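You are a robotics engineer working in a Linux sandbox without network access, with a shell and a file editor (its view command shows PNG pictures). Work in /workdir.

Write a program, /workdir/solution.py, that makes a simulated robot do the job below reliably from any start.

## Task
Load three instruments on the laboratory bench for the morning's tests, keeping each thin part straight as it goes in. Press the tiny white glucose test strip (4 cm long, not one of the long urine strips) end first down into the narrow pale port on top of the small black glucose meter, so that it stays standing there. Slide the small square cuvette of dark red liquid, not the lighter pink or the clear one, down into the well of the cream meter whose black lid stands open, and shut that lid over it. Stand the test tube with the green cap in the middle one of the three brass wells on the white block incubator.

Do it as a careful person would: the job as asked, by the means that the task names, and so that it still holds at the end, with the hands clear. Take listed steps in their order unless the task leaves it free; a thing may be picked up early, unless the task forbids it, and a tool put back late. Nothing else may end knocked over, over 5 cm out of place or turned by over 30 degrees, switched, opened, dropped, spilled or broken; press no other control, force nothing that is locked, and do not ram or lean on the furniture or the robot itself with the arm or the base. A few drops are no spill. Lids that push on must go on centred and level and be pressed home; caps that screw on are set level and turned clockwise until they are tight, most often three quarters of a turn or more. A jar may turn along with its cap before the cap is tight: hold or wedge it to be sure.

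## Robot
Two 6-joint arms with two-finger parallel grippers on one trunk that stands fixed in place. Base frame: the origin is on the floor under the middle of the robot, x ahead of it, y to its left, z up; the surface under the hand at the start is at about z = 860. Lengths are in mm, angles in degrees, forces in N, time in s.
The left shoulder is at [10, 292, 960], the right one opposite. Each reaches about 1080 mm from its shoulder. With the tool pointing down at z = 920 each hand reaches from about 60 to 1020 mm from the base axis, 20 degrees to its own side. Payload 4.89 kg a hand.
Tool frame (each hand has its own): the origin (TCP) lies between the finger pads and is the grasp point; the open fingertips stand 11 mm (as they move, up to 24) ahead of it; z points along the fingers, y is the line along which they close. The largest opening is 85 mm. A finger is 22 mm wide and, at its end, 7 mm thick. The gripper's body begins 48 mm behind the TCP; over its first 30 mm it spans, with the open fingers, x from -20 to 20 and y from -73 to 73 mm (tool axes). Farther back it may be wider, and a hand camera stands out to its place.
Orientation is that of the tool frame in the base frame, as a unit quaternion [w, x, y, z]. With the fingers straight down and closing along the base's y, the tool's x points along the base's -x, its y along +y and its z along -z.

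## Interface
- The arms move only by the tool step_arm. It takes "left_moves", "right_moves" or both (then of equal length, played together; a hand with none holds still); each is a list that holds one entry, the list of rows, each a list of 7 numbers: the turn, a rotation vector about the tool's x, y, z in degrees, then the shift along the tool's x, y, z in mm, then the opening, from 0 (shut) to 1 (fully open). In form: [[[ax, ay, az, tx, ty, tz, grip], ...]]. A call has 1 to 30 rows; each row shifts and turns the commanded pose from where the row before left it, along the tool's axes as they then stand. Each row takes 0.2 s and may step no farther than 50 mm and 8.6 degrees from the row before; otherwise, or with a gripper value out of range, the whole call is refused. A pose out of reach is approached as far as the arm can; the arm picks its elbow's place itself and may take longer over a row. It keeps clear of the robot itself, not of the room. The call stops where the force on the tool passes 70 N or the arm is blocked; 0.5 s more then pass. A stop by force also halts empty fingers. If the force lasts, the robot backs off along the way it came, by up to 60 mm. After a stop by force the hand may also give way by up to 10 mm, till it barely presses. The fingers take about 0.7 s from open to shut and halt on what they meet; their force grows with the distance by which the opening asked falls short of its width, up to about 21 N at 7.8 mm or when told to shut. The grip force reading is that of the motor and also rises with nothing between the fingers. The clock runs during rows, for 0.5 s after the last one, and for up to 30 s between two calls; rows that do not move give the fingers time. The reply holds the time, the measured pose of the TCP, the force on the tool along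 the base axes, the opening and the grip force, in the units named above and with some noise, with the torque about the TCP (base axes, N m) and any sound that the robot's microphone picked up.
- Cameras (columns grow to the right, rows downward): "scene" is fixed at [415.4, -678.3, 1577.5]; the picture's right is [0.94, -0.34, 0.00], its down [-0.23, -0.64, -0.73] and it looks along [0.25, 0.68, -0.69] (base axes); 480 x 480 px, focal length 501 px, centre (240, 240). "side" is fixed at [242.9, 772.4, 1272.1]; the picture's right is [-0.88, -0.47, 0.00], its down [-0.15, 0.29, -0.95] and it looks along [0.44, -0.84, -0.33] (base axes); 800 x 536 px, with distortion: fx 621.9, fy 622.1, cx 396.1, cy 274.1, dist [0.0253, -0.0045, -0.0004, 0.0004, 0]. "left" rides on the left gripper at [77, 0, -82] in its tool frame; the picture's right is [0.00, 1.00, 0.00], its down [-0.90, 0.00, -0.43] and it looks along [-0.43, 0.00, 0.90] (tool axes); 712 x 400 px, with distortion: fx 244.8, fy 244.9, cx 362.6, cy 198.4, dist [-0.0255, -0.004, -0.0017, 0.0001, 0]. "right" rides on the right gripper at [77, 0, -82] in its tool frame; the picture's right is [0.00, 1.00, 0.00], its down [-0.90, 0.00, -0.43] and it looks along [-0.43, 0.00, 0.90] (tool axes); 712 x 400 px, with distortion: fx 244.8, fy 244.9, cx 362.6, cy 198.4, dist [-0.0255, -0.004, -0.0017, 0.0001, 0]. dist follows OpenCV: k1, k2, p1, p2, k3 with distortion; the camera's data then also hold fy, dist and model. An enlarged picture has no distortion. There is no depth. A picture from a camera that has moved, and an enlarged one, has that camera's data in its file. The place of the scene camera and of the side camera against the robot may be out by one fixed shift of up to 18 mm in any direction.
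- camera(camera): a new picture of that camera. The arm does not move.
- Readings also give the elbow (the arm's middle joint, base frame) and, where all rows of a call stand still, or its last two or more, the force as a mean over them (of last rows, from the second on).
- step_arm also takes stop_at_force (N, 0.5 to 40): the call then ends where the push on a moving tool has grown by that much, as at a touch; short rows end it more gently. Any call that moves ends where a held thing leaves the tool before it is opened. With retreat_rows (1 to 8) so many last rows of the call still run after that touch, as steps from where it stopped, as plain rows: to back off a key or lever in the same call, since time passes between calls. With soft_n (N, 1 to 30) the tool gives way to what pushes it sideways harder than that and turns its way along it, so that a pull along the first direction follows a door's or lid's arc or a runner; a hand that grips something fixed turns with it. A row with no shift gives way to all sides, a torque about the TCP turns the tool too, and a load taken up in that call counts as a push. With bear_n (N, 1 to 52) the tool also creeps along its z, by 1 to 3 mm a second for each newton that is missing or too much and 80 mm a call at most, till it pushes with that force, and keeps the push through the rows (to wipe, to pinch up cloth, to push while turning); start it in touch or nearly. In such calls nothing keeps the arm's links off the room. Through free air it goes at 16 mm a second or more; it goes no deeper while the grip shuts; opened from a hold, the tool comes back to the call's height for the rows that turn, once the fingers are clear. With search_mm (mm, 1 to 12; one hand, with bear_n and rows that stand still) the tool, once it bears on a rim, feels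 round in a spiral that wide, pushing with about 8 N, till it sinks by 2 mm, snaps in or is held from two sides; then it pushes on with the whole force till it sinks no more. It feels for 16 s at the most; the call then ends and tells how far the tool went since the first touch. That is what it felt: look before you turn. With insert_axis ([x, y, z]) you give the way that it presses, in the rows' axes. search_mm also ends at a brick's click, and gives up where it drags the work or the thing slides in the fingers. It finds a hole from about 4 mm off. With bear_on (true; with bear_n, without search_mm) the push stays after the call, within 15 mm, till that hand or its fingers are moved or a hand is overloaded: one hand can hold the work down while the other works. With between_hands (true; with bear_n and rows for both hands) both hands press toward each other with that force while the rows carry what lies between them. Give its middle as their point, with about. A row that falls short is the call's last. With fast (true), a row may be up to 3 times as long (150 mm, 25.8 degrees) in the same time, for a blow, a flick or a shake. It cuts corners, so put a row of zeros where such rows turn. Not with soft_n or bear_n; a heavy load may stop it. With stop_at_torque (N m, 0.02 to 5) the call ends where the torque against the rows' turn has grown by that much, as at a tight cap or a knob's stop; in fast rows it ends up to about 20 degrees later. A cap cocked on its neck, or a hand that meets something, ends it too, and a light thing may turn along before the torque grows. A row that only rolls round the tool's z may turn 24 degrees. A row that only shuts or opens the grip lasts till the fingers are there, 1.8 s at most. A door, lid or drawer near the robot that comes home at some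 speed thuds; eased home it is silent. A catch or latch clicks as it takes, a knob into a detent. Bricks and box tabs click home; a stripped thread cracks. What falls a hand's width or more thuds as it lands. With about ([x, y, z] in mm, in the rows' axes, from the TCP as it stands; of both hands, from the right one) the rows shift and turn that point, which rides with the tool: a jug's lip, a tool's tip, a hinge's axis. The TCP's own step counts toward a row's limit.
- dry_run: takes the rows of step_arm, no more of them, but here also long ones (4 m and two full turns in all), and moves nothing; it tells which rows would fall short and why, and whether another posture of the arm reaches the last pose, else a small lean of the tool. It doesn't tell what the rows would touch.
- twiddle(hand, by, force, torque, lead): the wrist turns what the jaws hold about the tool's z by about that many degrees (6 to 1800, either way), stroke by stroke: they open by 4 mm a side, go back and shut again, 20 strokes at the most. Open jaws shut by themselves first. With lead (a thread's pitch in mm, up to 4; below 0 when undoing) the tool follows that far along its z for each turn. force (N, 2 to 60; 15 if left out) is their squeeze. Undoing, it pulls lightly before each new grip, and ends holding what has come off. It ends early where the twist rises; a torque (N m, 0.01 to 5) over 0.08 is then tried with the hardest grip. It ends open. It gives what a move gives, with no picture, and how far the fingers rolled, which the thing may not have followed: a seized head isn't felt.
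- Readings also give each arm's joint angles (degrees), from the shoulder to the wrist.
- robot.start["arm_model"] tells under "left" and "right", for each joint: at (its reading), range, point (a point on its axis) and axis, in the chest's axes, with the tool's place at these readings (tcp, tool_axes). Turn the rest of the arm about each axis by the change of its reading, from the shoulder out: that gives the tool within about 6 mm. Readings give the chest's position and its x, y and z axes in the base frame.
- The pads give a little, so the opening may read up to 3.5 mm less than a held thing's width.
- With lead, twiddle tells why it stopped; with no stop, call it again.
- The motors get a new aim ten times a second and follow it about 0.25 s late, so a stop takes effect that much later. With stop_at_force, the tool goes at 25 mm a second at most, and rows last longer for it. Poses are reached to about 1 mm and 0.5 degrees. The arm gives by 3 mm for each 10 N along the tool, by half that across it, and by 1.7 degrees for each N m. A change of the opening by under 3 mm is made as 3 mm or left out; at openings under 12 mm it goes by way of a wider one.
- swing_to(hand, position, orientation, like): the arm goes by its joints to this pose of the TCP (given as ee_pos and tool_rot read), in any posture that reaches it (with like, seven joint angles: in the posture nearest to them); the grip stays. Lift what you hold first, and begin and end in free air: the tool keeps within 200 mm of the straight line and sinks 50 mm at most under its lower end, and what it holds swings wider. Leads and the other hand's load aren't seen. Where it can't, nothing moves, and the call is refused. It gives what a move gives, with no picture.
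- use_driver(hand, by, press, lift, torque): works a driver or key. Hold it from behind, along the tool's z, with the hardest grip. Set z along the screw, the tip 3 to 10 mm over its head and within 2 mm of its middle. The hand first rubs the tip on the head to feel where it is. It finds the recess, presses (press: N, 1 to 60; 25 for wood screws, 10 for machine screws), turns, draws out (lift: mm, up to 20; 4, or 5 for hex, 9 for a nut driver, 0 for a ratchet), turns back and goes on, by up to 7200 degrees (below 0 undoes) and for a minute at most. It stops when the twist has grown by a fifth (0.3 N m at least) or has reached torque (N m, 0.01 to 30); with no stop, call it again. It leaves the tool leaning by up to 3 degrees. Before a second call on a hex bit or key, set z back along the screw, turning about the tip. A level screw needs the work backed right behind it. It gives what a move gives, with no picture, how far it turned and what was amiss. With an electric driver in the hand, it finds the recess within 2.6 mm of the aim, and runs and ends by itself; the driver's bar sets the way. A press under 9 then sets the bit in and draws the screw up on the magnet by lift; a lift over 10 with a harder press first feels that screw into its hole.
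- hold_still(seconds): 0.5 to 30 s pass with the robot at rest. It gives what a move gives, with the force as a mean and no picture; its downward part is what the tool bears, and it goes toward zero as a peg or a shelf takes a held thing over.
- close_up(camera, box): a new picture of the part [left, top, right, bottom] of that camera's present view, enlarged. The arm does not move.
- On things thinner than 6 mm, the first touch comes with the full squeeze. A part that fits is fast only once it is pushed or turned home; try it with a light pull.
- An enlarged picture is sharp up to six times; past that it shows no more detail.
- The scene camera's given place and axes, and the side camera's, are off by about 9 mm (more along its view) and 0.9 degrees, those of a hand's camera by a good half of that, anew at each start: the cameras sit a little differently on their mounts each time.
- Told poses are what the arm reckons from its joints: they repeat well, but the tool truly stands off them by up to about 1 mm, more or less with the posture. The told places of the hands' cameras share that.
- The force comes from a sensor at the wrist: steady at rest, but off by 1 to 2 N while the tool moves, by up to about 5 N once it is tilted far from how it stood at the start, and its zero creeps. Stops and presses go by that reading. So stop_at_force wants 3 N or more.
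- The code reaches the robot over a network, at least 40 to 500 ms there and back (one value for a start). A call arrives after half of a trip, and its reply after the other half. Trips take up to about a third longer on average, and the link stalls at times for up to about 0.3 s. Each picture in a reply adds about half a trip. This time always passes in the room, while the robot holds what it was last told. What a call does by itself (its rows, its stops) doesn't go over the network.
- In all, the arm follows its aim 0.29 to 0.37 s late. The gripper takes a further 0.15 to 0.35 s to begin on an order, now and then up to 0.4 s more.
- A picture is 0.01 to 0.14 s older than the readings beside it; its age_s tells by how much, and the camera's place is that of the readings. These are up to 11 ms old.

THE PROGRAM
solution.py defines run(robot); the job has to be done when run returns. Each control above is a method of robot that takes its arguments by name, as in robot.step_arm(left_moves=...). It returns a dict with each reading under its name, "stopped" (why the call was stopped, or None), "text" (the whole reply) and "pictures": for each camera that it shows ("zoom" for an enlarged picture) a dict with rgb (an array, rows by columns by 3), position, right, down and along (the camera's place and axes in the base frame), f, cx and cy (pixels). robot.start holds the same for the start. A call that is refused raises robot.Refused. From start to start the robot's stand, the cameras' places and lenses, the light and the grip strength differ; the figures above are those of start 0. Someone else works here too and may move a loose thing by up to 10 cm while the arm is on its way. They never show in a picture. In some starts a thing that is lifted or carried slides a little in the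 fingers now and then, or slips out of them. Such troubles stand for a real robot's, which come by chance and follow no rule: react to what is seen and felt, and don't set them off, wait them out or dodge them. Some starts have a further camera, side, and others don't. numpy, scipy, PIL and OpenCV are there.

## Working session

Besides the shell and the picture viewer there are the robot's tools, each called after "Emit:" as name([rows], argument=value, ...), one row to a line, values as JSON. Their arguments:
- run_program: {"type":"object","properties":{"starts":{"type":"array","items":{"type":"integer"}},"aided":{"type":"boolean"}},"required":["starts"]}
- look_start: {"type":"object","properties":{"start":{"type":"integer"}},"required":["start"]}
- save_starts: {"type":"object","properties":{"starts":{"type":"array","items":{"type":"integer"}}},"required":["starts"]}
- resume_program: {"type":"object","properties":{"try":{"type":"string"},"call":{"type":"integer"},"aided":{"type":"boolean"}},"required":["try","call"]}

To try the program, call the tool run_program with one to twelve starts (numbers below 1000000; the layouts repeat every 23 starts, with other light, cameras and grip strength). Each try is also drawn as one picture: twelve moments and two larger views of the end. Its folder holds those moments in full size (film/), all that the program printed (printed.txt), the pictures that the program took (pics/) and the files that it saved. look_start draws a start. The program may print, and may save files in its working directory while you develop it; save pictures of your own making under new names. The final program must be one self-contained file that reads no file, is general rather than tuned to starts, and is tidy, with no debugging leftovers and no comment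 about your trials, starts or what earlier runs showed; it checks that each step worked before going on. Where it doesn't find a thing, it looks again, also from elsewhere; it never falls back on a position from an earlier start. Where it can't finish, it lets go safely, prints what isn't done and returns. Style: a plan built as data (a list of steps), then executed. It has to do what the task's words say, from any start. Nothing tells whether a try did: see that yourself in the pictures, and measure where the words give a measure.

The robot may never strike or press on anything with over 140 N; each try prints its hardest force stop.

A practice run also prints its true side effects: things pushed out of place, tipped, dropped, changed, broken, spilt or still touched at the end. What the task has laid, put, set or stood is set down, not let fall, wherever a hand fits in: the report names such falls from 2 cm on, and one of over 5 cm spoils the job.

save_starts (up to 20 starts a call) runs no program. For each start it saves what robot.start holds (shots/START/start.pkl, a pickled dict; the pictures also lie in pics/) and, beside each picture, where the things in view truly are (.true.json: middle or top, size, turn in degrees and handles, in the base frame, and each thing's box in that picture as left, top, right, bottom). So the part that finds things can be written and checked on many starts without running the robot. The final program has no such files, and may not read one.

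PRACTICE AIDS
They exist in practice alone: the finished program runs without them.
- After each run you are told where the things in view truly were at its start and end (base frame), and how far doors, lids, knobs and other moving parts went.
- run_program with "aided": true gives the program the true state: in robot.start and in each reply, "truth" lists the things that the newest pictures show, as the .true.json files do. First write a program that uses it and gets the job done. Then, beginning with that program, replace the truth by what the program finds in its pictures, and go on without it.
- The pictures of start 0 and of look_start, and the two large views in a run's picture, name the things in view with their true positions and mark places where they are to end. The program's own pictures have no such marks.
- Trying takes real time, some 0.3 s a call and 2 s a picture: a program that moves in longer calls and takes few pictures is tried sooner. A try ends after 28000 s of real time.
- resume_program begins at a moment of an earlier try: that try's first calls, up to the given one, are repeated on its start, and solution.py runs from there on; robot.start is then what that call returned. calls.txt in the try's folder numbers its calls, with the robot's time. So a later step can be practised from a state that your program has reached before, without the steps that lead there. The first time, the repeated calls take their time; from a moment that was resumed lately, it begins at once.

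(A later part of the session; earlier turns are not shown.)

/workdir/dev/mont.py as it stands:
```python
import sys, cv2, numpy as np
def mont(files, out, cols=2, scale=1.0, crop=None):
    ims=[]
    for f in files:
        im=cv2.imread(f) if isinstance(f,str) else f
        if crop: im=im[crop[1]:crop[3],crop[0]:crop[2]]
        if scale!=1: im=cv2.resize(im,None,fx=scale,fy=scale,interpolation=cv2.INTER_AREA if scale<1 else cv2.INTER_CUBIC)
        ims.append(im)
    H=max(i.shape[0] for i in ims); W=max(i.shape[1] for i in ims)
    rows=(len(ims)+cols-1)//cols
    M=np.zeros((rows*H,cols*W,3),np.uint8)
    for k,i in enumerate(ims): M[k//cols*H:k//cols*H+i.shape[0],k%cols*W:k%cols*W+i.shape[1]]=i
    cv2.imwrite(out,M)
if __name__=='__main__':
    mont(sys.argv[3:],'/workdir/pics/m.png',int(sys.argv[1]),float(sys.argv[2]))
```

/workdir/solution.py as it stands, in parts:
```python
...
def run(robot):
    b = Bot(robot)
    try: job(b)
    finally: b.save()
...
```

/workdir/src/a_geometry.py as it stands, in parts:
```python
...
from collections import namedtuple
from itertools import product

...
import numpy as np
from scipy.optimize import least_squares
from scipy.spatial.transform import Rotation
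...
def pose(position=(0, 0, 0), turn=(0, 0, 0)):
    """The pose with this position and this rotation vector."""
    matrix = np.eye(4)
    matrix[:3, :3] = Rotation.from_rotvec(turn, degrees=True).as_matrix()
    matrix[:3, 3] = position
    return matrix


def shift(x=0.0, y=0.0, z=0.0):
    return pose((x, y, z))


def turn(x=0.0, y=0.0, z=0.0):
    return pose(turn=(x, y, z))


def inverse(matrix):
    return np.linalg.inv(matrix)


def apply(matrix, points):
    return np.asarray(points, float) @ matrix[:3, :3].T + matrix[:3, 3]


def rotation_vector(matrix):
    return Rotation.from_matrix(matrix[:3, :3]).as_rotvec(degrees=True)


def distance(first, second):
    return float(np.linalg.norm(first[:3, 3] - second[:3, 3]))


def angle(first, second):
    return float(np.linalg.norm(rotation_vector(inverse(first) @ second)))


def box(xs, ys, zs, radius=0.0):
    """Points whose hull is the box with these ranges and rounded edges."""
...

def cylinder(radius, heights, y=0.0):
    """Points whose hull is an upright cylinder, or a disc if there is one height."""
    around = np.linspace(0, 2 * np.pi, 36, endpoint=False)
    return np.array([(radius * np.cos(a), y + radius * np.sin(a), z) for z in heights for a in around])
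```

View /workdir/pics/m.png

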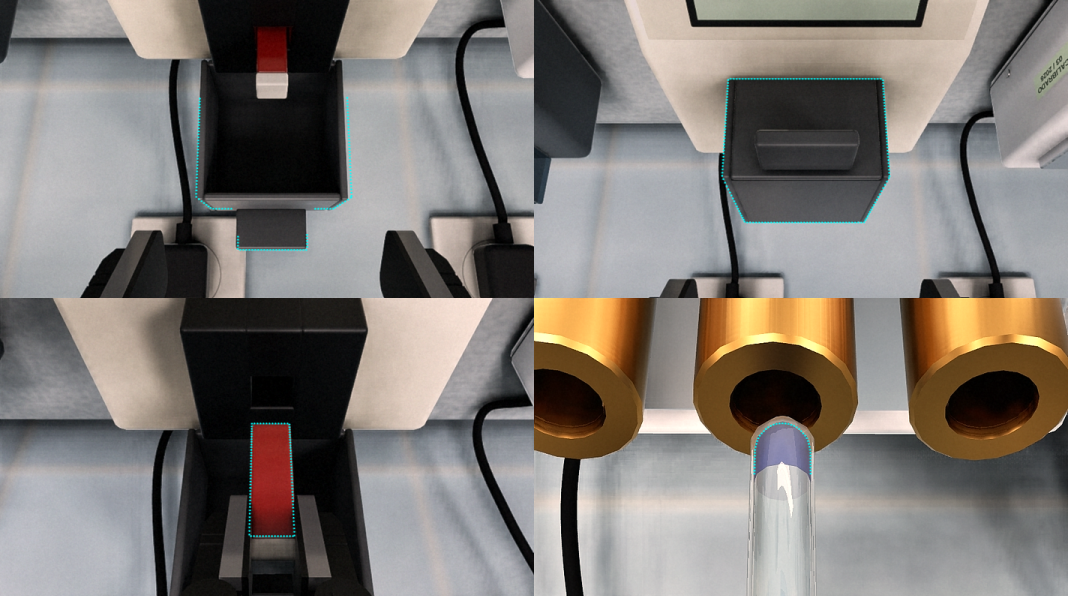

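```bash
cd /workdir
mkdir -p dev/old_src; cp src/* dev/old_src/
python3 - <<'EOF'
s=open('/workdir/src/a_geometry.py').read()
s=s.replace("from scipy.optimize import least_squares","from scipy.ndimage import map_coordinates\nfrom scipy.optimize import least_squares")
s=s[:s.index("def cylinder")]+'''def circle(radius, z, y=0.0, count=36):
    around = np.linspace(0, 2 * np.pi, count, endpoint=False)
    return np.array([(radius * np.cos(a), y + radius * np.sin(a), z) for a in around])


def lathe(profile, y=0.0):
    """Points whose hull is the upright round body with these (radius, height) pairs."""
    return np.vstack([circle(radius, z, y) for radius, z in profile])


def grid(xs, ys, zs):
    return np.array(list(product(xs, ys, zs)), float)


def hand(tilt=0.0, yaw=0.0):
    """The tool pointing down, its fingers tipped forward by `tilt` and then turned by `yaw`."""
    return turn(z=yaw) @ turn(y=180 - tilt)
'''
open('/workdir/src/a_geometry.py','w').write(s)
EOF
cat > src/b_vision.py <<'EOF'


# ---------------------------------------------------------------- pictures

def ramp(values, low, high):
    return np.clip((values - low) / (high - low), 0, 1)


# Tones are linear in the colours and serve to find outlines.
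TONES = {
    'light': lambda r, g, b: (r + g + b) / 3,
    'dark': lambda r, g, b: -(r + g + b) / 3,
    'red': lambda r, g, b: r - (g + b) / 2,
    'green': lambda r, g, b: g - (r + b) / 2,
    'yellow': lambda r, g, b: (r + g) / 2 - b,
    'purple': lambda r, g, b: 0.3 * r + 0.6 * b - g,
}

# Colours go from 0 to 1 and serve to tell one thing from another.
COLOURS = {
    'black': lambda r, g, b: ramp(np.max([r, g, b], 0), 0.45, 0.25),
    'pale': lambda r, g, b: ramp(np.min([r, g, b], 0), 0.35, 0.6),
    'purple': lambda r, g, b: ramp(((r + b) / 2 - g) / (g + 0.1), 0.03, 0.13) * ramp(b - r, -0.02, 0.01),
    'deep red': lambda r, g, b: ramp((np.maximum(g, b) + 0.02) / (r + 0.02), 0.52, 0.4),
    'green': lambda r, g, b: ramp((g - np.maximum(r, b)) / (g + 0.05), 0.1, 0.25),
    'brass': lambda r, g, b: ramp((r - b) / (r + 0.05), 0.25, 0.45) * ramp((g - b) / (r + 0.05), 0.08, 0.18),
}


class Camera:
    """The lens that took a picture, at a pose."""

    def __init__(self, picture, place):
        self.place = place
        self.focal = np.array([picture['f'], picture.get('fy', picture['f'])])
        self.centre = np.array([picture['cx'], picture['cy']]) - 0.5
        self.distortion = picture.get('dist', np.zeros(5))
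        self.size = np.array(np.shape(picture['rgb'])[1::-1])

    def project(self, points):
        local = apply(inverse(self.place), points)
        x, y = (local[..., i] / np.maximum(local[..., 2], 1) for i in (0, 1))
        k1, k2, p1, p2, k3 = self.distortion
        r2 = np.minimum(x * x + y * y, 3.5)
        radial = 1 + r2 * (k1 + r2 * (k2 + r2 * k3))
        bent = np.stack([x * radial + 2 * p1 * x * y + p2 * (r2 + 2 * x * x),
                         y * radial + 2 * p2 * x * y + p1 * (r2 + 2 * y * y)], -1)
        return bent * self.focal + self.centre

    def scale(self, point):
        """Pixels for each mm at this point."""
        return self.focal[0] / max(apply(inverse(self.place), point)[2], 1)

    def shows(self, pixels, margin=3):
        return np.all((pixels > margin) & (pixels < self.size - 1 - margin), -1)

    def frame(self, points, margin):
        """The box of the picture round these points, with `margin` mm to spare."""
        pixels = self.project(points)
        low, high = pixels.min(0), pixels.max(0)
        half = (high - low) / 2 + margin * self.scale(points.mean(0))
        half = self.size * np.clip(np.max(half / self.size), 1 / 12, 1 / 2)
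        middle = np.clip((low + high) / 2, half, self.size - half)
        return [int(round(value)) for value in (*(middle - half), *(middle + half))]


class View(Camera):
    """A picture with its camera; colours are scaled so that pale greys are about 1."""

    def __init__(self, picture, place):
        super().__init__(picture, place)
        rgb = np.asarray(picture['rgb'], np.float32)
        self.rgb = rgb / self.white(rgb)
        self.maps = {}

    @staticmethod
    def white(rgb):
        pixels = rgb[::4, ::4].reshape(-1, 3)
        high, low = pixels.max(1), pixels.min(1)
        grey = (high > 0.5 * np.percentile(high, 95)) & (high < 250) & (low > 0.75 * high)
        return np.median(pixels[grey], 0) if grey.sum() > 100 else np.float32([180, 180, 180])

    def sample(self, rule, pixels, blur=1.0):
        """What the rule makes of the colours at these pixels."""
        if (rule, blur) not in self.maps:
            self.maps[rule, blur] = rule(*cv2.split(cv2.GaussianBlur(self.rgb, (0, 0), blur)))
        return map_coordinates(self.maps[rule, blur], [pixels[..., 1], pixels[..., 0]], order=1, mode='nearest')


# ---------------------------------------------------------------- spotting by colour

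# Points of a thing, in its own frame, that have a colour or (wanted=False) lack it.
Probe = namedtuple('Probe', 'colour points wanted', defaults=[True])


def agreement(view, probe, points):
    """How well the picture bears a probe out, for each set of its placed points."""
    pixels = view.project(points)
    found = view.sample(COLOURS[probe.colour], pixels, 0.7)
    return np.mean((found if probe.wanted else 1 - found) * view.shows(pixels), -1)


def likeness(view, probes, placed):
    return min(agreement(view, probe, apply(placed, probe.points)) for probe in probes)


def sightings(view, probes, height, count=4):
    """The likeliest poses, best first, of an upright thing whose origin is at this height."""
    span = np.arange(-420, 420, 2.5)
    spots = np.stack(np.meshgrid(span + view.place[0, 3], span + view.place[1, 3], height), -1).reshape(-1, 3)
    spots = spots[agreement(view, probes[0], spots[:, None] + probes[0].points) > 0.15]
    found = []
    for yaw in range(-40, 41, 10):
        kept, score = spots, np.full(len(spots), 1 - abs(yaw) / 400)
        for probe in probes:
            score = score * agreement(view, probe, kept[:, None] + apply(turn(z=yaw), probe.points))
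            kept, score = kept[score > 0.12], score[score > 0.12]
        found.append(np.column_stack([score, np.full(len(kept), yaw), kept]))
    found, best = np.vstack(found), []
    while len(found) and len(best) < count:
        top = found[np.argmax(found[:, 0])]
        near = np.linalg.norm(found[:, 2:] - top[2:], axis=1) < 25
        peak = found[near & (found[:, 0] > 0.9 * top[0])].mean(0)
        best.append(pose(peak[2:], (0, 0, peak[1])))
        found = found[~near]
    return best


# ---------------------------------------------------------------- fitting outlines

# A convex part shows more of its tone than what lies round it. `clean` picks the
# points of its outline where that holds.
Part = namedtuple('Part', 'cloud tone clean', defaults=[None])
Outline = namedtuple('Outline', 'view tone points normals')
Fit = namedtuple('Fit', 'pose quality')

FAINTEST_EDGE = 0.008


def outline(view, part, placed, spacing=4.0):
    """Evenly spaced model points on the part's outline, with their outward normals in the picture."""
    pixels = view.project(apply(placed, part.cloud))
    ring = cv2.convexHull(pixels.astype(np.float32), returnPoints=False)[:, 0]
    ring = np.append(ring, ring[0])
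    sides = np.diff(pixels[ring], axis=0)
    lengths = np.linalg.norm(sides, axis=1) + 1e-9
    marks = np.append(0, np.cumsum(lengths))
    stations = np.arange(spacing / 2, marks[-1], max(spacing, marks[-1] / 1000))
    side = np.searchsorted(marks, stations) - 1
    points = np.column_stack([np.interp(stations, marks, part.cloud[ring, i]) for i in range(3)])
    normals = (sides / lengths[:, None])[side, ::-1] * [1, -1]
    good = view.shows(view.project(apply(placed, points)), 6)
    if part.clean:
        good &= part.clean(*points.T)
    return Outline(view, TONES[part.tone], points[good], normals[good])


def outlines(views, parts, placed):
    lines = [outline(view, part, placed) for view in views for part in parts]
    return [line for line in lines if len(line.points)]


def best_offset(lines, placed, reach):
    """The shift in one picture, up to `reach` mm, that lays the outlines on the strongest edges."""
    view = lines[0].view
    span = reach * view.scale(apply(placed, lines[0].points.mean(0)))
    steps = np.linspace(-span, span, 2 * int(np.clip(span / 1.5, 1, 30)) + 1)
    offsets = np.array(list(product(steps, steps)))
    score = np.zeros(len(offsets))
    stride = 1 + sum(len(line.points) for line in lines) // 120
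    for line in lines:
        pixels = view.project(apply(placed, line.points[::stride]))[:, None] + offsets
        across = 3 * line.normals[::stride, None]
        fall = view.sample(line.tone, pixels - across, 2.0) - view.sample(line.tone, pixels + across, 2.0)
        score += np.clip(fall, -0.25, 0.25).sum(0)
    return offsets[np.argmax(score)]


def find_edges(line, pixels, span):
    """For each pixel the strongest fall of the tone along its normal, and whether there is one."""
    steps = np.arange(-span - 1, span + 1.1, 0.5)
    across = pixels[:, None] + steps[:, None] * line.normals[:, None]
    sideways = (line.normals[:, ::-1] * [1, -1])[:, None]
    profile = np.mean([line.view.sample(line.tone, across + s * sideways) for s in (-1.5, 0, 1.5)], 0)
    fall = (profile[:, :-4] - profile[:, 4:]) / 2
    peak = np.argmax(fall, 1)
    inner = np.clip(peak, 1, fall.shape[1] - 2)
    before, top, after = (fall[np.arange(len(fall)), inner + i] for i in (-1, 0, 1))
    between = np.clip((before - after) / (2 * (before - 2 * top + after) - 1e-9), -1, 1)
    along = steps[inner + 2] + 0.5 * between
    return pixels + along[:, None] * line.normals, (peak == inner) & (top > FAINTEST_EDGE)


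def fit(views, parts, guess, freedom, reach=6.0):
    """The pose near the guess that lays the parts' outlines on the edges in the views.

    `freedom` is how far the guess may be out, along and about its own axes. The
    quality is the share of the outline that lies on an edge, in the worst view.
    """
    freedom = np.array(freedom, float)
    change = np.zeros(6)

    def changed(values):
        return guess @ pose(*(values * freedom).reshape(2, 3))

    def misses(values):
        placed = changed(values)
        return np.concatenate([np.sum((line.view.project(apply(placed, line.points)) - edges) * line.normals, 1)
                               for line, edges in zip(lines, targets)])

    for number, span in enumerate((8, 7, 6, 5, 4, 4)):
        placed = changed(change)
        lines = outlines(views, parts, placed)
        if len({line.view for line in lines}) < len(views):
            return Fit(guess, 0.0)
        offsets = {view: best_offset([line for line in lines if line.view is view], placed, reach)
                   if reach and number == 0 else 0 for view in views}
        starts = [line.view.project(apply(placed, line.points)) + offsets[line.view] for line in lines]
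        targets, found = zip(*[find_edges(line, start, span) for line, start in zip(lines, starts)])
        found = np.concatenate(found)
        weights = found * 1.0
        for _ in range(3):
            change = least_squares(lambda values: np.append(weights * misses(values), 3 * values), change).x
            weights = found / np.hypot(1, misses(change) / (span / 3))
    owners = np.concatenate([[views.index(line.view)] * len(line.points) for line in lines])
    on_edge = found & (np.abs(misses(change)) < 2.5)
    return Fit(changed(change), min(on_edge[owners == i].mean() for i in range(len(views))))
EOF
cat > src/c_things.py <<'EOF'


# ---------------------------------------------------------------- the things

BENCH = 860.0


def finger_parts():
    """The pads of the fully open fingers and their grey backings, in the tool frame."""
    arc = np.linspace(0, np.pi / 2, 7)
    profile = [(side * (6.09 + 4.83 * np.cos(a)), 6.19 + 4.83 * np.sin(a)) for side in (-1, 1) for a in arc]
    profile += [(-10.92, -26), (10.92, -26)]
    pads = [Part(np.array([(x, side * y, z) for x, z in profile for y in (42.49, 44.02)]), 'dark',
                 lambda x, y, z: z > -24) for side in (-1, 1)]
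    backings = [Part(grid([10.92], [side * 44.02, side * 49.1], [-26, 0]), 'light',
                     lambda x, y, z: (z > -23) & (z < -3) & (abs(y) > 47)) for side in (-1, 1)]
    return pads + backings


FINGERS = finger_parts()

# Tool poses from which the bench is searched, given for the left hand; the right one mirrors them.
OVER_BARE_BENCH = [shift(x, y, 1150) @ hand(-30) for x, y in ((330, 250), (330, 380), (400, 180))]
OVER_FRONT_ROW = [shift(x, y, 1100) @ hand() for x, y in
                  ((540, 400), (540, 130), (620, 280), (620, 520), (620, 20), (440, 450), (440, 100))]
BEFORE_BACK_ROW = [shift(x, y, 1120) @ hand(30) for x, y in ((720, 130), (680, 20), (680, 230), (600, 100))]

# A thing's frame is upright, with x away from the robot. Its origin is the middle of an item's
# foot or of a holder's floor, so a seated item has its holder's pose. `height` is that of the
# origin over the bench, `depth` that of the hole in which it lies, and `looks` are the tool
# poses in the thing's frame from which it is measured.
Thing = namedtuple('Thing', 'name height depth probes parts stations looks')

# How an item is held: the tool's pose in its frame, the opening before the grip and in it,
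# what shows of the item in the fingers, and how far it may have moved there.
Grip = namedtuple('Grip', 'tool opening width parts freedom')

STRIP_GRIP = Grip(
    tool=shift(z=44) @ hand(yaw=-90), opening=30, width=(0.7, 3.5),
    parts=[Part(box((-0.8, 0.8), (-3.5, 3.5), (0, 16)), 'light', lambda x, y, z: z < 9)],
    freedom=(0.3, 0.05, 4, 0.01, 0.01, 0.01))

STRIP = Thing(
    'the glucose strip', height=4, depth=14,
    probes=[Probe('purple', grid([0], [2.5], [22.5])),
            Probe('purple', circle(10, 20, count=10), False),
            Probe('pale', grid([-8, 8], [-10, 10], [14]))],
    parts=[Part(box((-1, 1), (-3.45, 3.45), (18.5, 27)), 'purple', lambda x, y, z: z < 26.5)],
    stations=OVER_FRONT_ROW,
    looks=[shift(-100, -77, 75) @ STRIP_GRIP.tool, shift(z=30) @ STRIP_GRIP.tool])

PORT = Thing(
    "the glucose meter's port", height=60, depth=14,
    probes=[Probe('black', np.array([(-6, -22, 0), (-6, 22, 0), (-22, 0, 0)])),
            Probe('pale', grid([-8, 8], [-10, 10], [14])),
            Probe('black', grid([-18, -8, 2], [-30, -20], [0])),
            Probe('black', grid([-18, -8, 2], [20, 30], [0]))],
    parts=[Part(box((-12, 12), (-14.1, 14.1), (-2, 14), 1), 'light', lambda x, y, z: z > 3),
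           Part(grid([-1.22, 1.22], [-3.96, 3.96], [13.7]), 'dark')],
    stations=OVER_FRONT_ROW,
    looks=[shift(-20, -77, 45) @ STRIP_GRIP.tool, shift(-20, 0, 36) @ STRIP_GRIP.tool])

CUVETTE_BODY = box((-6.18, 6.18), (-6.18, 6.18), (0.5, 39.3))
CUVETTE_NECK = Part(grid([-6.18], [-6.18, 6.18], [30, 39.3]), 'red', lambda x, y, z: z > 39.2)

CUVETTE_GRIP = Grip(
    tool=shift(z=39) @ hand(30) @ shift(z=-12), opening=32, width=(10, 15),
    parts=[Part(CUVETTE_BODY, 'red', lambda x, y, z: z < 30), CUVETTE_NECK],
    freedom=(0.3, 0.3, 4, 0.3, 0.5, 0.01))

CUVETTE = Thing(
    'the dark red cuvette', height=5, depth=15,
    probes=[Probe('deep red', grid([-6], [0], [27, 33])),
            Probe('pale', grid([-3, 3], [-3, 3], [46])),
            Probe('deep red', grid([-6], [-14, 14], [24, 34]), False),
            Probe('deep red', circle(12, 50, count=8)[[7, 0, 1]], False)],
    parts=[Part(CUVETTE_BODY, 'red', lambda x, y, z: (z > 23) & (z < 38.5)), CUVETTE_NECK],
    stations=OVER_FRONT_ROW[1:] + OVER_FRONT_ROW[:1],
    looks=[shift(-15, 0, 90) @ hand(10), shift(z=35) @ CUVETTE_GRIP.tool])

WELL = Thing(
    "the cream meter's well", height=72, depth=20,
    probes=[Probe('black', grid([-20], [-22, 0, 22], [20])),
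            Probe('pale', grid([-40, -60], [-25, 0, 25], [-3])),
            Probe('pale', grid([-25, -10], [-52], [-3])),
            Probe('pale', grid([-25, -10], [52], [-3])),
            Probe('black', grid([-29], [-24, 24], [4, 14])),
            Probe('black', grid([0, 20], [-23, 23], [20]))],
    parts=[Part(box((-28.9, 28.9), (-29.8, 29.8), (-3.5, 19.5), 1), 'dark', lambda x, y, z: x < -5)],
    stations=BEFORE_BACK_ROW,
    looks=[shift(-60, -55, 60) @ CUVETTE_GRIP.tool, shift(-20, 45, 50) @ CUVETTE_GRIP.tool,
           shift(z=40) @ CUVETTE_GRIP.tool])

TUBE_CAP = lathe([(7.7, 83), (7.7, 99.7), (6.7, 100.7)])

TUBE_GRIP = Grip(
    tool=shift(z=88) @ hand(40) @ shift(z=-10), opening=32, width=(11, 18),
    parts=[Part(lathe([(1, 1.5), (2.8, 2.2), (4.2, 3.4), (5.1, 5), (5.4, 6.8), (5.4, 14)]), 'purple',
                lambda x, y, z: z < 10),
           Part(TUBE_CAP, 'green', lambda x, y, z: (z < 83.2) & (abs(y) < 6))],
    freedom=(0.3, 0.3, 4, 1, 1, 0.01))

TUBE = Thing(
    'the green-capped tube', height=5, depth=35,
    probes=[Probe('green', grid([0], [0], [97])),
            Probe('green', np.vstack([circle(4.5, 100, count=6), grid([-6], [-3, 3], [88])])),
            Probe('green', circle(14, 100, count=12)[[9, 10, 11, 0, 1, 2, 3]], False),
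            Probe('green', grid([-6], [0], [60, 70]), False)],
    parts=[Part(TUBE_CAP, 'green')],
    stations=OVER_FRONT_ROW,
    looks=[shift(-10, -50, 160) @ hand(10), shift(-10, 50, 160) @ hand(10), shift(z=35) @ TUBE_GRIP.tool])

BRASS_WELL = Thing(
    'the middle brass well', height=88, depth=37,
    probes=[Probe('brass', grid([-16], [y - 6, y + 6], [12, 25])) for y in (0, -44, 44)]
    + [Probe('brass', grid([0], [-22, 22], [30]), False), Probe('brass', grid([0], [-75, 75], [20, 30]), False),
       Probe('black', grid([0], [-44, 0, 44], [37]))],
    parts=[Part(lathe([(16.5, 0), (16.5, 35.5), (15.6, 37)], y), 'yellow', lambda x, y, z: z > 12)
           for y in (-44, 0, 44)] + [Part(circle(9, 37, y), 'yellow-less') for y in ()],
    stations=BEFORE_BACK_ROW,
    looks=[shift(-50, -50, 75) @ TUBE_GRIP.tool, shift(z=62) @ TUBE_GRIP.tool])

# The lid, in a frame that turns with it about the hinge; shut, it has the well's axes.
HINGE = shift(x=43)
LID = [Part(box((-82.5, -2), (-39.9, 39.9), (-0.3, 54), 1), 'dark', lambda x, y, z: x < -25)]
LID_TAB = (-103, 0, 46.5)
LID_TAB_WIDTH = (40, 48)
LID_HAND = hand(48) @ shift(-4, 0, -19)
LID_LOOK = shift(-85, 0, 128) @ hand(48)
EOF
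sed -i "s/           for y in (-44, 0, 44)\] + \[Part(circle(9, 37, y), 'yellow-less') for y in ()\],/           for y in (-44, 0, 44)],/" src/c_things.py
cat > dev/lib.py <<'EOF'
import pickle, glob, sys, time
sys.path.insert(0,'/workdir/dev')
from mont import mont
exec(''.join(open(f).read() for f in sorted(glob.glob('/workdir/src/*.py'))))
np.set_printoptions(precision=2, suppress=True, linewidth=200)
_c={}
def log(run):
    if run not in _c: _c[run]={e['name']:e for e in pickle.load(open(f'/workdir/runs/{run}/log.pkl','rb'))}
    return _c[run]
def tru(e,n):
    t=[t for t in e['truth'] if t['name']==n][0]; return np.array(t.get('centre',t.get('top')))
def vec(T): return np.r_[T[:3,3],rotation_vector(T)]
def told(p):
    T=np.eye(4); T[:3]=np.column_stack([p[k] for k in('right','down','along','position')]); T[:3,:3]=Rotation.from_matrix(T[:3,:3]).as_matrix(); return T
def fview(run,name):
    e=log(run)[name]; s=int(run.split('start')[1]); return View(e['pic'],told(e['pic'])@np.load(f'/workdir/dev/fm_{e["hand"][0]}{s}.npy'))
def draw(view,parts,placed,col=(255,255,0),im=None,probes=()):
    if im is None: im=np.clip(view.rgb[...,::-1]*170,0,255).astype(np.uint8).copy()
    for l in outlines([view],parts,placed):
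        for p in view.project(apply(placed,l.points)): cv2.circle(im,tuple(int(v) for v in p*16),12,col,-1,cv2.LINE_AA,4)
    for pr in probes:
        for p in view.project(apply(placed,pr.points)): cv2.circle(im,tuple(int(v) for v in p),3,(0,255,0) if pr.wanted else (0,0,255),1)
    return im
TRUE={STRIP.name:('glucose strip',-20),PORT.name:('glucose meter strip port',0),CUVETTE.name:('sample cuvette',-23),WELL.name:('haemoglobin meter cuvette well',0),TUBE.name:('reagent tube',-50),BRASS_WELL.name:('block incubator middle well',0)}
def place(e,th): n,dz=TRUE[th.name]; return tru(e,n)+[0,0,dz]
EOF
cat > dev/t_spot.py <<'EOF'
from lib import *
for th,names in((STRIP,['sv_r0','sv_r1']),(PORT,['sv_r0','sv_r1']),(CUVETTE,['sv_r0','sv_r1']),(WELL,['sv_r2','sv_l1']),(TUBE,['sv_l0']),(BRASS_WELL,['sv_l1','sv_r2'])):
  for n in names:
    out=[];t=time.time()
    for s in range(1,7):
        R=f'008_start{s}'; v=fview(R,n); c=sightings(v,th.probes,BENCH+th.height); P=place(log(R)[n],th)
        out.append(' '.join('%.0f/%.2f'%(np.linalg.norm(g[:3,3]-P),likeness(v,th.probes,g)) for g in c))
    print(th.name[-10:],n,' | '.join(out),'%.1fs'%((time.time()-t)/6))
EOF
python3 dev/t_spot.py
```

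```text
cose strip sv_r0 3/0.70 163/0.63 178/0.50 | 2/0.88 162/0.65 173/0.55 65/0.33 | 3/1.00 162/0.12 168/0.49 59/0.50 | 3/0.82 165/0.61 180/0.50 | 3/1.00 162/0.63 175/0.58 | 3/1.00 161/0.81 169/0.49 0.1s
cose strip sv_r1 696/0.72 2/0.63 521/0.75 597/0.76 | 2/0.99 164/0.89 607/0.79 516/0.75 | 2/0.81 162/0.89 611/0.77 516/0.77 | 692/0.77 2/0.70 521/0.75 596/0.79 | 2/0.97 164/0.86 516/0.70 606/0.55 | 2/0.99 165/0.89 516/0.74 611/0.70 0.1s
ter's port sv_r0 1/0.98 214/0.33 223/0.71 435/0.50 | 5/0.84 340/0.79 17/0.67 314/0.75 | 3/0.87 177/0.68 227/0.75 321/0.53 | 3/0.95 214/0.50 402/0.50 223/0.75 | 5/0.82 352/0.75 18/0.67 231/0.57 | 3/0.83 184/0.75 378/0.50 286/0.60 0.3s
ter's port sv_r1 7/0.71 51/0.50 199/0.50 668/0.50 | 654/1.00 536/0.83 7/0.73 597/0.50 | 1/1.00 245/0.71 664/0.56 437/0.66 | 658/0.75 7/0.79 52/0.50 220/0.20 | 643/1.00 657/1.00 6/0.76 584/0.57 | 2/0.99 233/0.73 241/0.50 145/0.67 0.3s
ed cuvette sv_r0 5/1.00 50/0.52 | 6/1.00 55/0.61 | 4/1.00 53/0.70 | 5/1.00 51/0.60 | 6/1.00 54/0.55 | 5/1.00 55/0.57 0.1s
ed cuvette sv_r1 3/1.00 | 3/1.00 | 2/1.00 42/0.47 | 3/1.00 40/0.20 | 2/1.00 | 2/1.00 41/0.27 0.1s
ter's well sv_r2 4/1.00 26/0.65 204/0.74 69/0.33 | 3/1.00 241/0.67 25/0.50 306/0.48 | 5/1.00 26/0.61 223/0.73 67/0.33 | 3/1.00 33/0.50 204/0.75 18/0.16 | 4/1.00 25/0.58 215/0.69 69/0.33 | 4/1.00 25/0.65 221/0.79 208/0.50 0.3s
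ter's well sv_l1 6/0.74 31/0.50 24/0.57 25/0.50 | 2/1.00 23/0.60 29/0.50 356/0.36 | 2/1.00 164/0.77 23/0.67 30/0.50 | 5/0.94 27/0.50 26/0.58 25/0.50 | 4/0.98 30/0.50 29/0.50 128/0.50 | 2/1.00 169/0.75 21/0.50 30/0.50 0.2s
apped tube sv_l0 1/1.00 71/0.46 | 2/1.00 479/0.63 73/0.60 | 1/1.00 477/0.67 64/0.50 | 2/1.00 70/0.52 | 2/1.00 482/0.54 68/0.47 | 1/1.00 479/0.61 65/0.51 0.0s
brass well sv_l1 2/1.00 28/0.29 | 1/1.00 28/0.33 | 3/1.00 24/0.10 | 1/1.00 39/0.33 | 0/1.00 23/0.00 | 3/1.00 27/0.32 26/0.29 0.1s
brass well sv_r2 39/0.33 30/0.33 36/0.28 | 30/0.44 28/0.33 34/0.33 | 33/0.33 45/0.33 53/0.33 | 30/0.33 41/0.33 8/0.32 37/0.33 | 31/0.33 33/0.33 36/0.41 | 43/0.33 31/0.33 43/0.33 0.1s
```

```bash
cd /workdir; sed -i 's/span = np.arange(-420, 420, 2.5)/span = np.arange(-340, 340, 2.5)/; s/def sightings(view, probes, height, count=4)/def sightings(view, probes, height, count=5)/' src/b_vision.py
cat > src/d_arm.py <<'EOF'


# ---------------------------------------------------------------- the arms

FULL_OPENING = 85.0
MOST_ROWS = 30
LANE_X = 650.0      # up to here the wrist is clear of the shelf, however the tool is turned
CLEAR_HEIGHT = 140  # over the bench: all that stands in the lane is lower


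class Setback(Exception):
    """A step did not work out; its job may be begun again."""


class Arm:
    """One arm with its gripper and its camera."""

    def __init__(self, robot, side):
        self.robot, self.side = robot, side
        self.read(robot.start)
        self.aim = self.pose
        self.jaws = 1.0
        self.load = None
        self.lens = robot.start['pictures'][side]
        told = np.column_stack([self.lens[key] for key in ('right', 'down', 'along')])
        self.mount = inverse(self.pose) @ pose(self.lens['position'], rotation_vector(told))

    def read(self, reply):
        w, x, y, z = reply[f'{self.side}_tool_rot']
        self.pose = pose(reply[f'{self.side}_ee_pos'], Rotation.from_quat([x, y, z, w]).as_rotvec(degrees=True))
        self.opening = reply[f'{self.side}_opening']

    def own_side(self, left_pose):
        """This arm's counterpart of a pose of the left hand."""
        mirror = np.diag([1, 1 if self.side == 'left' else -1, 1, 1])
        return mirror @ left_pose @ mirror

    def play(self, rows, **options):
        """Plays rows; tells why they were stopped, or None. A lost load is a setback."""
        rows = [[*map(float, row), self.jaws] for row in rows]
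        reply = self.robot.step_arm(**{f'{self.side}_moves': [rows]}, **options)
        self.read(reply)
        stopped = reply['stopped']
        if stopped:
            on_line = 'lies on' in stopped
            self.aim = pose(self.pose[:3, 3], rotation_vector(self.aim if on_line else self.pose))
        if self.load and ('left the tool' in (stopped or '') or self.opening < self.load.grip.width[0]):
            name, self.load = self.load.item.name, None
            raise Setback(f'{name} slipped out of the fingers')
        return stopped

    def move(self, goal, step=45.0, rest=1, **options):
        """Goes straight to the goal; tells whether it got there without being stopped."""
        count = int(np.ceil(max(distance(self.aim, goal) / step, angle(self.aim, goal) / 8, 1)))
        travel, spin = (goal[:3, 3] - self.aim[:3, 3]) / count, rotation_vector(inverse(self.aim) @ goal) / count
        rows = []
        for _ in range(count):
            rows.append([*spin, *(self.aim[:3, :3].T @ travel)])
            self.aim = shift(*travel) @ self.aim @ turn(*spin)
            if len(rows) == MOST_ROWS - rest:
                if self.play(rows, **options):
                    return False
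                rows = []
        if self.play(rows + [np.zeros(6)] * max(rest, not rows), **options):
            return False
        if distance(self.pose, goal) > 8:
            self.aim = self.pose
            return False
        return True

    def go(self, goal, **options):
        """Goes straight to the goal, which nothing should hinder."""
        if not self.move(goal, **options):
            raise Setback(f'the {self.side} arm was held up on its way')

    def travel(self, goal):
        """Goes to the goal over what stands between: a short way directly, else along the lane."""
        start = self.aim
        top = max(start[2, 3], goal[2, 3])
        if distance(start, goal) < 160 and angle(start, goal) < 35:
            corners = [shift(z=top - end[2, 3]) @ end for end in (start, goal)]
        else:
            hang = self.load.grip.tool[2, 3] if self.load else 40
            lane = BENCH + CLEAR_HEIGHT + hang
            corners = [shift(min(LANE_X - end[0, 3], 0), 0, max(lane - end[2, 3], 0)) @ end for end in (start, goal)]
        for corner in corners:
            if all(distance(corner, end) > 12 for end in (self.aim, goal)):
                self.go(corner, rest=0)
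        self.go(goal, rest=2)

    def set_jaws(self, opening):
        self.jaws = float(min(opening / FULL_OPENING, 1))
        self.play([np.zeros(6)] * 2)

    def camera(self):
        return Camera(self.lens, self.pose @ self.mount)

    def picture(self):
        return View(self.robot.camera(camera=self.side)['pictures'][self.side], self.pose @ self.mount)

    def close_up(self, parts, placed, margin=10.0):
        """An enlarged picture of where these parts would be at this pose."""
        frame = self.camera().frame(apply(placed, np.vstack([part.cloud for part in parts])), margin)
        return View(self.robot.close_up(camera=self.side, box=frame)['pictures']['zoom'], self.pose @ self.mount)
EOF
cat > src/e_steps.py <<'EOF'


# ---------------------------------------------------------------- finding and measuring

# What an arm holds, and the item's pose in the tool frame.
Load = namedtuple('Load', 'item grip in_hand')

UPRIGHT = (8, 8, 4, 0.01, 0.01, 12)  # how far a standing thing may be from a guess
GOOD_FIT = 0.6
GOOD_LIKENESS = 0.55


def recognise(views, thing, guess, freedom=UPRIGHT):
    """The thing's pose, if both its outline and its colours are there near the guess."""
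    found = fit(views, thing.parts, guess, freedom)
    if found.quality > GOOD_FIT and all(likeness(view, thing.probes, found.pose) > GOOD_LIKENESS for view in views):
        return found.pose
    return None


def glance(arm, thing, guess, freedom=(8, 8, 0.3, 0.01, 0.01, 12)):
    """Looks for the thing near the guess without moving."""
    return recognise([arm.close_up(thing.parts, guess)], thing, guess, freedom)


def spot(arm, thing):
    """Looks for the thing anywhere in the camera's view without moving."""
    for guess in sightings(arm.picture(), thing.probes, BENCH + thing.height):
        place = glance(arm, thing, guess)
        if place is not None:
            return place
    return None


def measure(arm, thing, guess):
    """The thing's pose from close-ups taken at its looks; the arm ends at the last of them."""
    views = []
    for look in thing.looks:
        arm.travel(guess @ look)
        views.append(arm.close_up(thing.parts, guess))
        place = recognise(views, thing, guess)
        if place is None:
            return None
    return place


def search(arm, thing):
    """Yields poses that the thing seems to have, looking from one station after another."""
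    for station in thing.stations:
        arm.travel(arm.own_side(station))
        place = spot(arm, thing)
        if place is not None:
            yield place


def locate(arm, places, thing):
    """Measures the thing where it was last seen; if it is gone from there, searches for it."""
    for guess in chain([places.pop(thing.name)] if thing.name in places else [], search(arm, thing)):
        place = measure(arm, thing, guess)
        if place is not None and distance(place, guess) + angle(place, guess) > 5:
            place = measure(arm, thing, place)
        if place is not None:
            places[thing.name] = place
            return place
    raise Setback(f'{thing.name} was not found')


def measure_load(arm):
    """Follows up how the held item has moved in the fingers."""
    item, grip, in_hand = arm.load
    guess = arm.pose @ in_hand
    found = fit([arm.close_up(grip.parts, guess)], grip.parts, guess, grip.freedom)
    if found.quality > GOOD_FIT:
        arm.load = Load(item, grip, inverse(arm.pose) @ found.pose)


def lid_angle(arm, well):
    """How far the lid stands open, from its outline."""
    arm.travel(well @ LID_LOOK)
    swept = [Part(apply(turn(y=tilt), LID[0].cloud), 'dark') for tilt in (0, 45, 95)]
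    view = arm.close_up(swept, well @ HINGE, margin=5)
    best = max((fit([view], LID, well @ HINGE @ turn(y=tilt), (0.7, 0.7, 0.7, 0.01, 6, 0.3), reach=0)
                for tilt in range(0, 100, 5)), key=lambda found: found.quality)
    if best.quality < GOOD_FIT:
        raise Setback('the lid was not made out')
    return rotation_vector(inverse(well) @ best.pose)[1]


# ---------------------------------------------------------------- steps

def calibrate(arm, places):
    """Finds how the camera really sits on the hand, from the open fingers' outlines."""
    arm.set_jaws(FULL_OPENING)
    for station in OVER_BARE_BENCH:
        arm.travel(arm.own_side(station))
        both = arm.close_up(FINGERS, arm.pose, margin=20)
        starts = [shift(*(depth * both.place[:3, 2])) @ arm.pose for depth in (0, -7, 7, -14, 14, -21, 21)]
        found = max((fit([both], FINGERS, start, (8, 8, 8, 2, 2, 2), reach=15) for start in starts),
                    key=lambda rough: rough.quality)
        views = [arm.close_up(FINGERS[side::2], found.pose, margin=4) for side in (0, 1)]
        found = fit(views, FINGERS, found.pose, (8, 8, 8, 2, 2, 2), reach=0)
        if found.quality > 0.85:
            arm.mount = inverse(found.pose) @ arm.pose @ arm.mount
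            return
    raise Setback('the camera does not make out the fingers')


def find(arm, places, thing):
    """Gets a first sight of the thing."""
    if thing.name not in places:
        place = next(search(arm, thing), None)
        if place is None:
            raise Setback(f'{thing.name} was not found')
        places[thing.name] = place


def pick(arm, places, item, grip):
    """Takes the item and draws it straight up out of its stand."""
    if arm.load:
        return
    arm.set_jaws(grip.opening)
    place = locate(arm, places, item)
    arm.travel(shift(z=30) @ place @ grip.tool)
    arm.go(place @ grip.tool, step=10, rest=2, stop_at_force=5)
    now = glance(arm, item, place)
    if now is None or distance(now, place) > 3:
        raise Setback(f'{item.name} is not between the fingers')
    (x, _, z), tilt = (inverse(place @ grip.tool) @ arm.pose)[:3, 3], rotation_vector(inverse(place @ grip.tool) @ arm.pose)[1]
    arm.set_jaws(0)
    if not grip.width[0] < arm.opening < grip.width[1]:
        raise Setback(f'the fingers did not close on {item.name}')
    arm.load = Load(item, grip, inverse(grip.tool @ pose((x, 0, z), (0, tilt, 0))))
    arm.go(shift(z=item.depth + 12) @ arm.aim, step=8, rest=0)
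    arm.go(shift(z=BENCH + CLEAR_HEIGHT - place[2, 3]) @ place @ grip.tool, step=30)


def foot_height(arm, place):
    """How far the held item's foot is above the floor of the holder at this place."""
    return (inverse(place) @ arm.pose @ arm.load.in_hand)[2, 3]


def lower_into(arm, holder, place):
    """Lowers the held item gently down the holder's axis; tells whether it went into the hole."""
    seated = place @ inverse(arm.load.in_hand)
    arm.go(shift(z=holder.depth + 8) @ seated, step=10, stop_at_force=4)
    arm.move(shift(z=holder.depth - 5) @ seated, step=2, rest=0, stop_at_force=3.5)
    return foot_height(arm, place) < holder.depth - 3.5


def feel_into(arm, holder, place):
    """With the held item on the holder's rim, feels round for the hole."""
    down = [float(value) for value in arm.pose[:3, :3].T @ (0, 0, -1)]
    arm.play([np.zeros(6)] * 2, bear_n=4, search_mm=4, insert_axis=down)
    arm.aim = pose(arm.pose[:3, 3], rotation_vector(arm.aim))
    return foot_height(arm, place) < holder.depth - 3.5


def insert(arm, places, holder):
    """Slides the held item down to the floor of the holder and lets go of it there."""
    for attempt, sideways in enumerate((0, 0.5, -0.5, 0)):
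        place = locate(arm, places, holder)
        measure_load(arm)
        if lower_into(arm, holder, place @ shift(y=sideways)) or attempt >= 2 and feel_into(arm, holder, place):
            break
        arm.go(shift(z=15) @ arm.aim, step=5)
    else:
        raise Setback(f'{arm.load.item.name} did not go into {holder.name}')
    arm.move(shift(z=-foot_height(arm, place) - 6) @ arm.aim, step=2, stop_at_force=6)
    item, grip, _ = arm.load
    places[item.name], arm.load = place, None
    arm.set_jaws(grip.opening)
    arm.go(shift(z=35) @ place @ grip.tool, step=12, rest=2)


def confirm_seated(arm, places, item, holder):
    """Checks that the item stands on the holder's floor."""
    place = places[holder.name]
    now = glance(arm, item, place, (1, 1, 6, 1, 1, 1))
    if now is None:
        raise Setback(f'{item.name} is not seen in {holder.name}')
    places[item.name] = now
    if now[2, 3] - place[2, 3] > 4:
        raise Setback(f'{item.name} is not down in {holder.name}')


def shut_lid(arm, places):
    """Takes the lid by the sides of its tab, leads it down along its arc and presses it home."""
    arm.set_jaws(64)
    well = locate(arm, places, WELL)
    start = lid_angle(arm, well)
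    if start < 2:
        return

    def at(tilt):
        return well @ shift(*apply(HINGE @ turn(y=tilt), LID_TAB)) @ LID_HAND

    arm.go(at(start) @ shift(z=-25), rest=0)
    arm.go(at(start), step=6, stop_at_force=5)
    arm.set_jaws(0)
    if not LID_TAB_WIDTH[0] < arm.opening < LID_TAB_WIDTH[1]:
        raise Setback("the fingers did not close on the lid's tab")
    for tilt in np.linspace(start, 6, int(start // 10) + 2)[1:]:
        arm.go(at(tilt), step=5, rest=0, stop_at_force=35)
    arm.move(at(-2), step=0.7, stop_at_force=12)
    arm.set_jaws(64)
    arm.go(arm.aim @ shift(z=-30), step=15, rest=0)


def confirm_shut(arm, places):
    if lid_angle(arm, places[WELL.name]) > 3:
        raise Setback('the lid is not shut')


def withdraw(arm, places):
    """Takes the hand clear of the instruments."""
    arm.travel(arm.own_side(shift(400, 280, 1150) @ hand()))
EOF
cat > src/f_plan.py <<'EOF'


# ---------------------------------------------------------------- the plan

# A step is an action and what it acts on. After a setback a job's steps are begun again.
Job = namedtuple('Job', 'name side steps needs', defaults=[None])

ATTEMPTS = 6


def loading(item, grip, holder):
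    return [(find, holder), (find, item), (pick, item, grip), (insert, holder), (confirm_seated, item, holder)]


PLAN = [
    Job('check the left camera', 'left', [(calibrate,)]),
    Job('check the right camera', 'right', [(calibrate,)]),
    Job('press the strip into the glucose meter', 'right', loading(STRIP, STRIP_GRIP, PORT), 'check the right camera'),
    Job('slide the cuvette into its meter', 'right', loading(CUVETTE, CUVETTE_GRIP, WELL), 'check the right camera'),
    Job('shut the lid', 'right', [(shut_lid,), (confirm_shut,)], 'slide the cuvette into its meter'),
    Job('take the right hand clear', 'right', [(withdraw,)]),
    Job('stand the tube in the incubator', 'left', loading(TUBE, TUBE_GRIP, BRASS_WELL), 'check the left camera'),
    Job('take the left hand clear', 'left', [(withdraw,)]),
]


def back_off(arm):
    """Frees the hand after a setback; what it holds stays in it."""
    if not arm.load:
        arm.set_jaws(max(32, arm.opening + 15 * (arm.jaws == 0)))
    if arm.aim[2, 3] < 1100:
        arm.move(shift(-15 * (arm.aim[0, 3] > LANE_X + 100), 0, 35) @ arm.aim, step=10)


def put_back(arm, places):
    """Stands what the hand still holds back where it was taken from."""
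    item, grip, in_hand = arm.load
    seated = places[item.name] @ inverse(in_hand)
    arm.travel(shift(z=item.depth + 20) @ seated)
    arm.move(shift(z=-5) @ seated, step=3, stop_at_force=4)
    arm.load = None
    arm.set_jaws(grip.opening)
    arm.move(shift(z=40) @ arm.aim, step=12)


def attempt(robot, actions, arm, places):
    """Runs the actions in turn; tells what stopped them, or None."""
    try:
        for action, *things in actions:
            action(arm, places, *things)
    except (Setback, robot.Refused) as trouble:
        return str(trouble)
    return None


def run(robot):
    arms = {side: Arm(robot, side) for side in ('left', 'right')}
    places, undone = {}, {}
    for job in PLAN:
        arm = arms[job.side]
        if job.needs in undone:
            undone[job.name] = f'could not {job.needs}'
            continue
        for _ in range(ATTEMPTS):
            trouble = attempt(robot, job.steps, arm, places)
            if not trouble:
                break
            print(f'Setback: {trouble}.')
            attempt(robot, [(lambda arm, places: back_off(arm),)], arm, places)
        else:
            undone[job.name] = trouble
            if arm.load:
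                attempt(robot, [(put_back,)], arm, places)
    for name, reason in undone.items():
        print(f'Not done: {name} ({reason}).')
    if not undone:
        print('All three instruments are loaded and the lid is shut.')
EOF
sed -i 's/^from itertools import product/from itertools import chain, product/' src/a_geometry.py
cat > dev/footer.py <<'EOF'


# ---- development logger
import pickle as _pk, sys as _sys
_LOG = []; _TXT = open('dev.txt', 'w'); _S = {}
_TRUE = {STRIP.name: ('glucose strip', -20), PORT.name: ('glucose meter strip port', 0), CUVETTE.name: ('sample cuvette', -23), WELL.name: ('haemoglobin meter cuvette well', 0), TUBE.name: ('reagent tube', -50), BRASS_WELL.name: ('block incubator middle well', 0)}
np.set_printoptions(precision=2, suppress=True, linewidth=200)
def _say(*a): print('%6.1f' % _S.get('clock', 0), *a, file=_TXT, flush=True)
def _vec(T): return np.r_[T[:3, 3], rotation_vector(T)]
def _true(name):
    n, dz = _TRUE[name]
    for t in _S.get('truth') or []:
        if t['name'] == n: return np.array(t.get('centre', t.get('top'))) + [0, 0, dz], t.get('tilt'), t.get('yaw')
    return np.zeros(3), None, None
class _Robot:
    def __init__(s, r): s.r = r; s.start = r.start; s.Refused = r.Refused; s.n = 0
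    def __getattr__(s, k):
        def call(**kw):
            rep = getattr(s.r, k)(**kw); s.n += 1
            _S['truth'] = rep.get('truth') or _S.get('truth'); _S['clock'] = rep.get('clock', _S.get('clock', 0))
            if k == 'step_arm':
                h = 'left' if 'left_moves' in kw else 'right'
                snd = [l for l in rep['text'].split('\n') if 'heard' in l]
                if rep['stopped'] or snd: _say('   call', s.n, 'STOP', (rep['stopped'] or '')[:110], rep[h + '_ee_pos'], rep[h + '_ft_force'], rep[h + '_opening'], snd)
            return rep
        return call
_fit = fit
def fit(views, parts, guess, freedom, reach=6.0):
    f = _fit(views, parts, guess, freedom, reach); _S['fit'] = (views, parts, guess, freedom, f); return f
def _keep(tag):
    views, parts, guess, freedom, f = _S['fit']
    _LOG.append(dict(tag=tag, guess=guess, freedom=freedom, pose=f.pose, quality=f.quality, truth=_S.get('truth'), clock=_S.get('clock'), views=[(v.raw, v.place) for v in views]))
    return '#%d' % (len(_LOG) - 1)
_vi = View.__init__
def _vinit(s, picture, place): _vi(s, picture, place); s.raw = picture
View.__init__ = _vinit
_rec = recognise
def recognise(views, thing, guess, *a):
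    p = _rec(views, thing, guess, *a); f = _S['fit'][4]; t = _true(thing.name)
    _say(_keep(thing.name), _sys._getframe(2).f_code.co_name[:7], thing.name[-9:], len(views), 'OK' if p is not None else 'no', 'q %.2f' % f.quality, 'like', np.array([likeness(v, thing.probes, f.pose) for v in views]), 'err', f.pose[:3, 3] - t[0], 'yaw %.1f' % _vec(f.pose)[5])
    return p
_ml = measure_load
def measure_load(arm):
    old = arm.load.in_hand; _ml(arm); f = _S['fit'][4]; t = _true(arm.load.item.name)
    _say(_keep('load ' + arm.load.item.name), 'load q %.2f' % f.quality, 'moved', _vec(inverse(arm.pose @ old) @ f.pose), 'err', f.pose[:3, 3] - t[0], 'tilt', t[1], 'open', arm.opening)
_la = lid_angle
def lid_angle(arm, well):
    try: a = None; a = _la(arm, well); return a
    finally: _say(_keep('lid'), 'lid', a)
_li = lower_into
def lower_into(arm, holder, place):
    r = _li(arm, holder, place); _say('lower', r, (inverse(place) @ arm.pose @ arm.load.in_hand)[:3, 3]); return r
_run = run
def run(robot):
    try: _run(_Robot(robot))
    finally: _pk.dump(_LOG, open('fits.pkl', 'wb'))
EOF
cat > build.sh <<'EOF'
#!/bin/sh
cd /workdir; cat src/*.py > solution.py
[ "$1" = debug ] && cat dev/footer.py >> solution.py
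python3 -m py_compile solution.py && echo built $(wc -l < solution.py)
EOF
chmod +x build.sh; ./build.sh debug
```

```text
built 892
```

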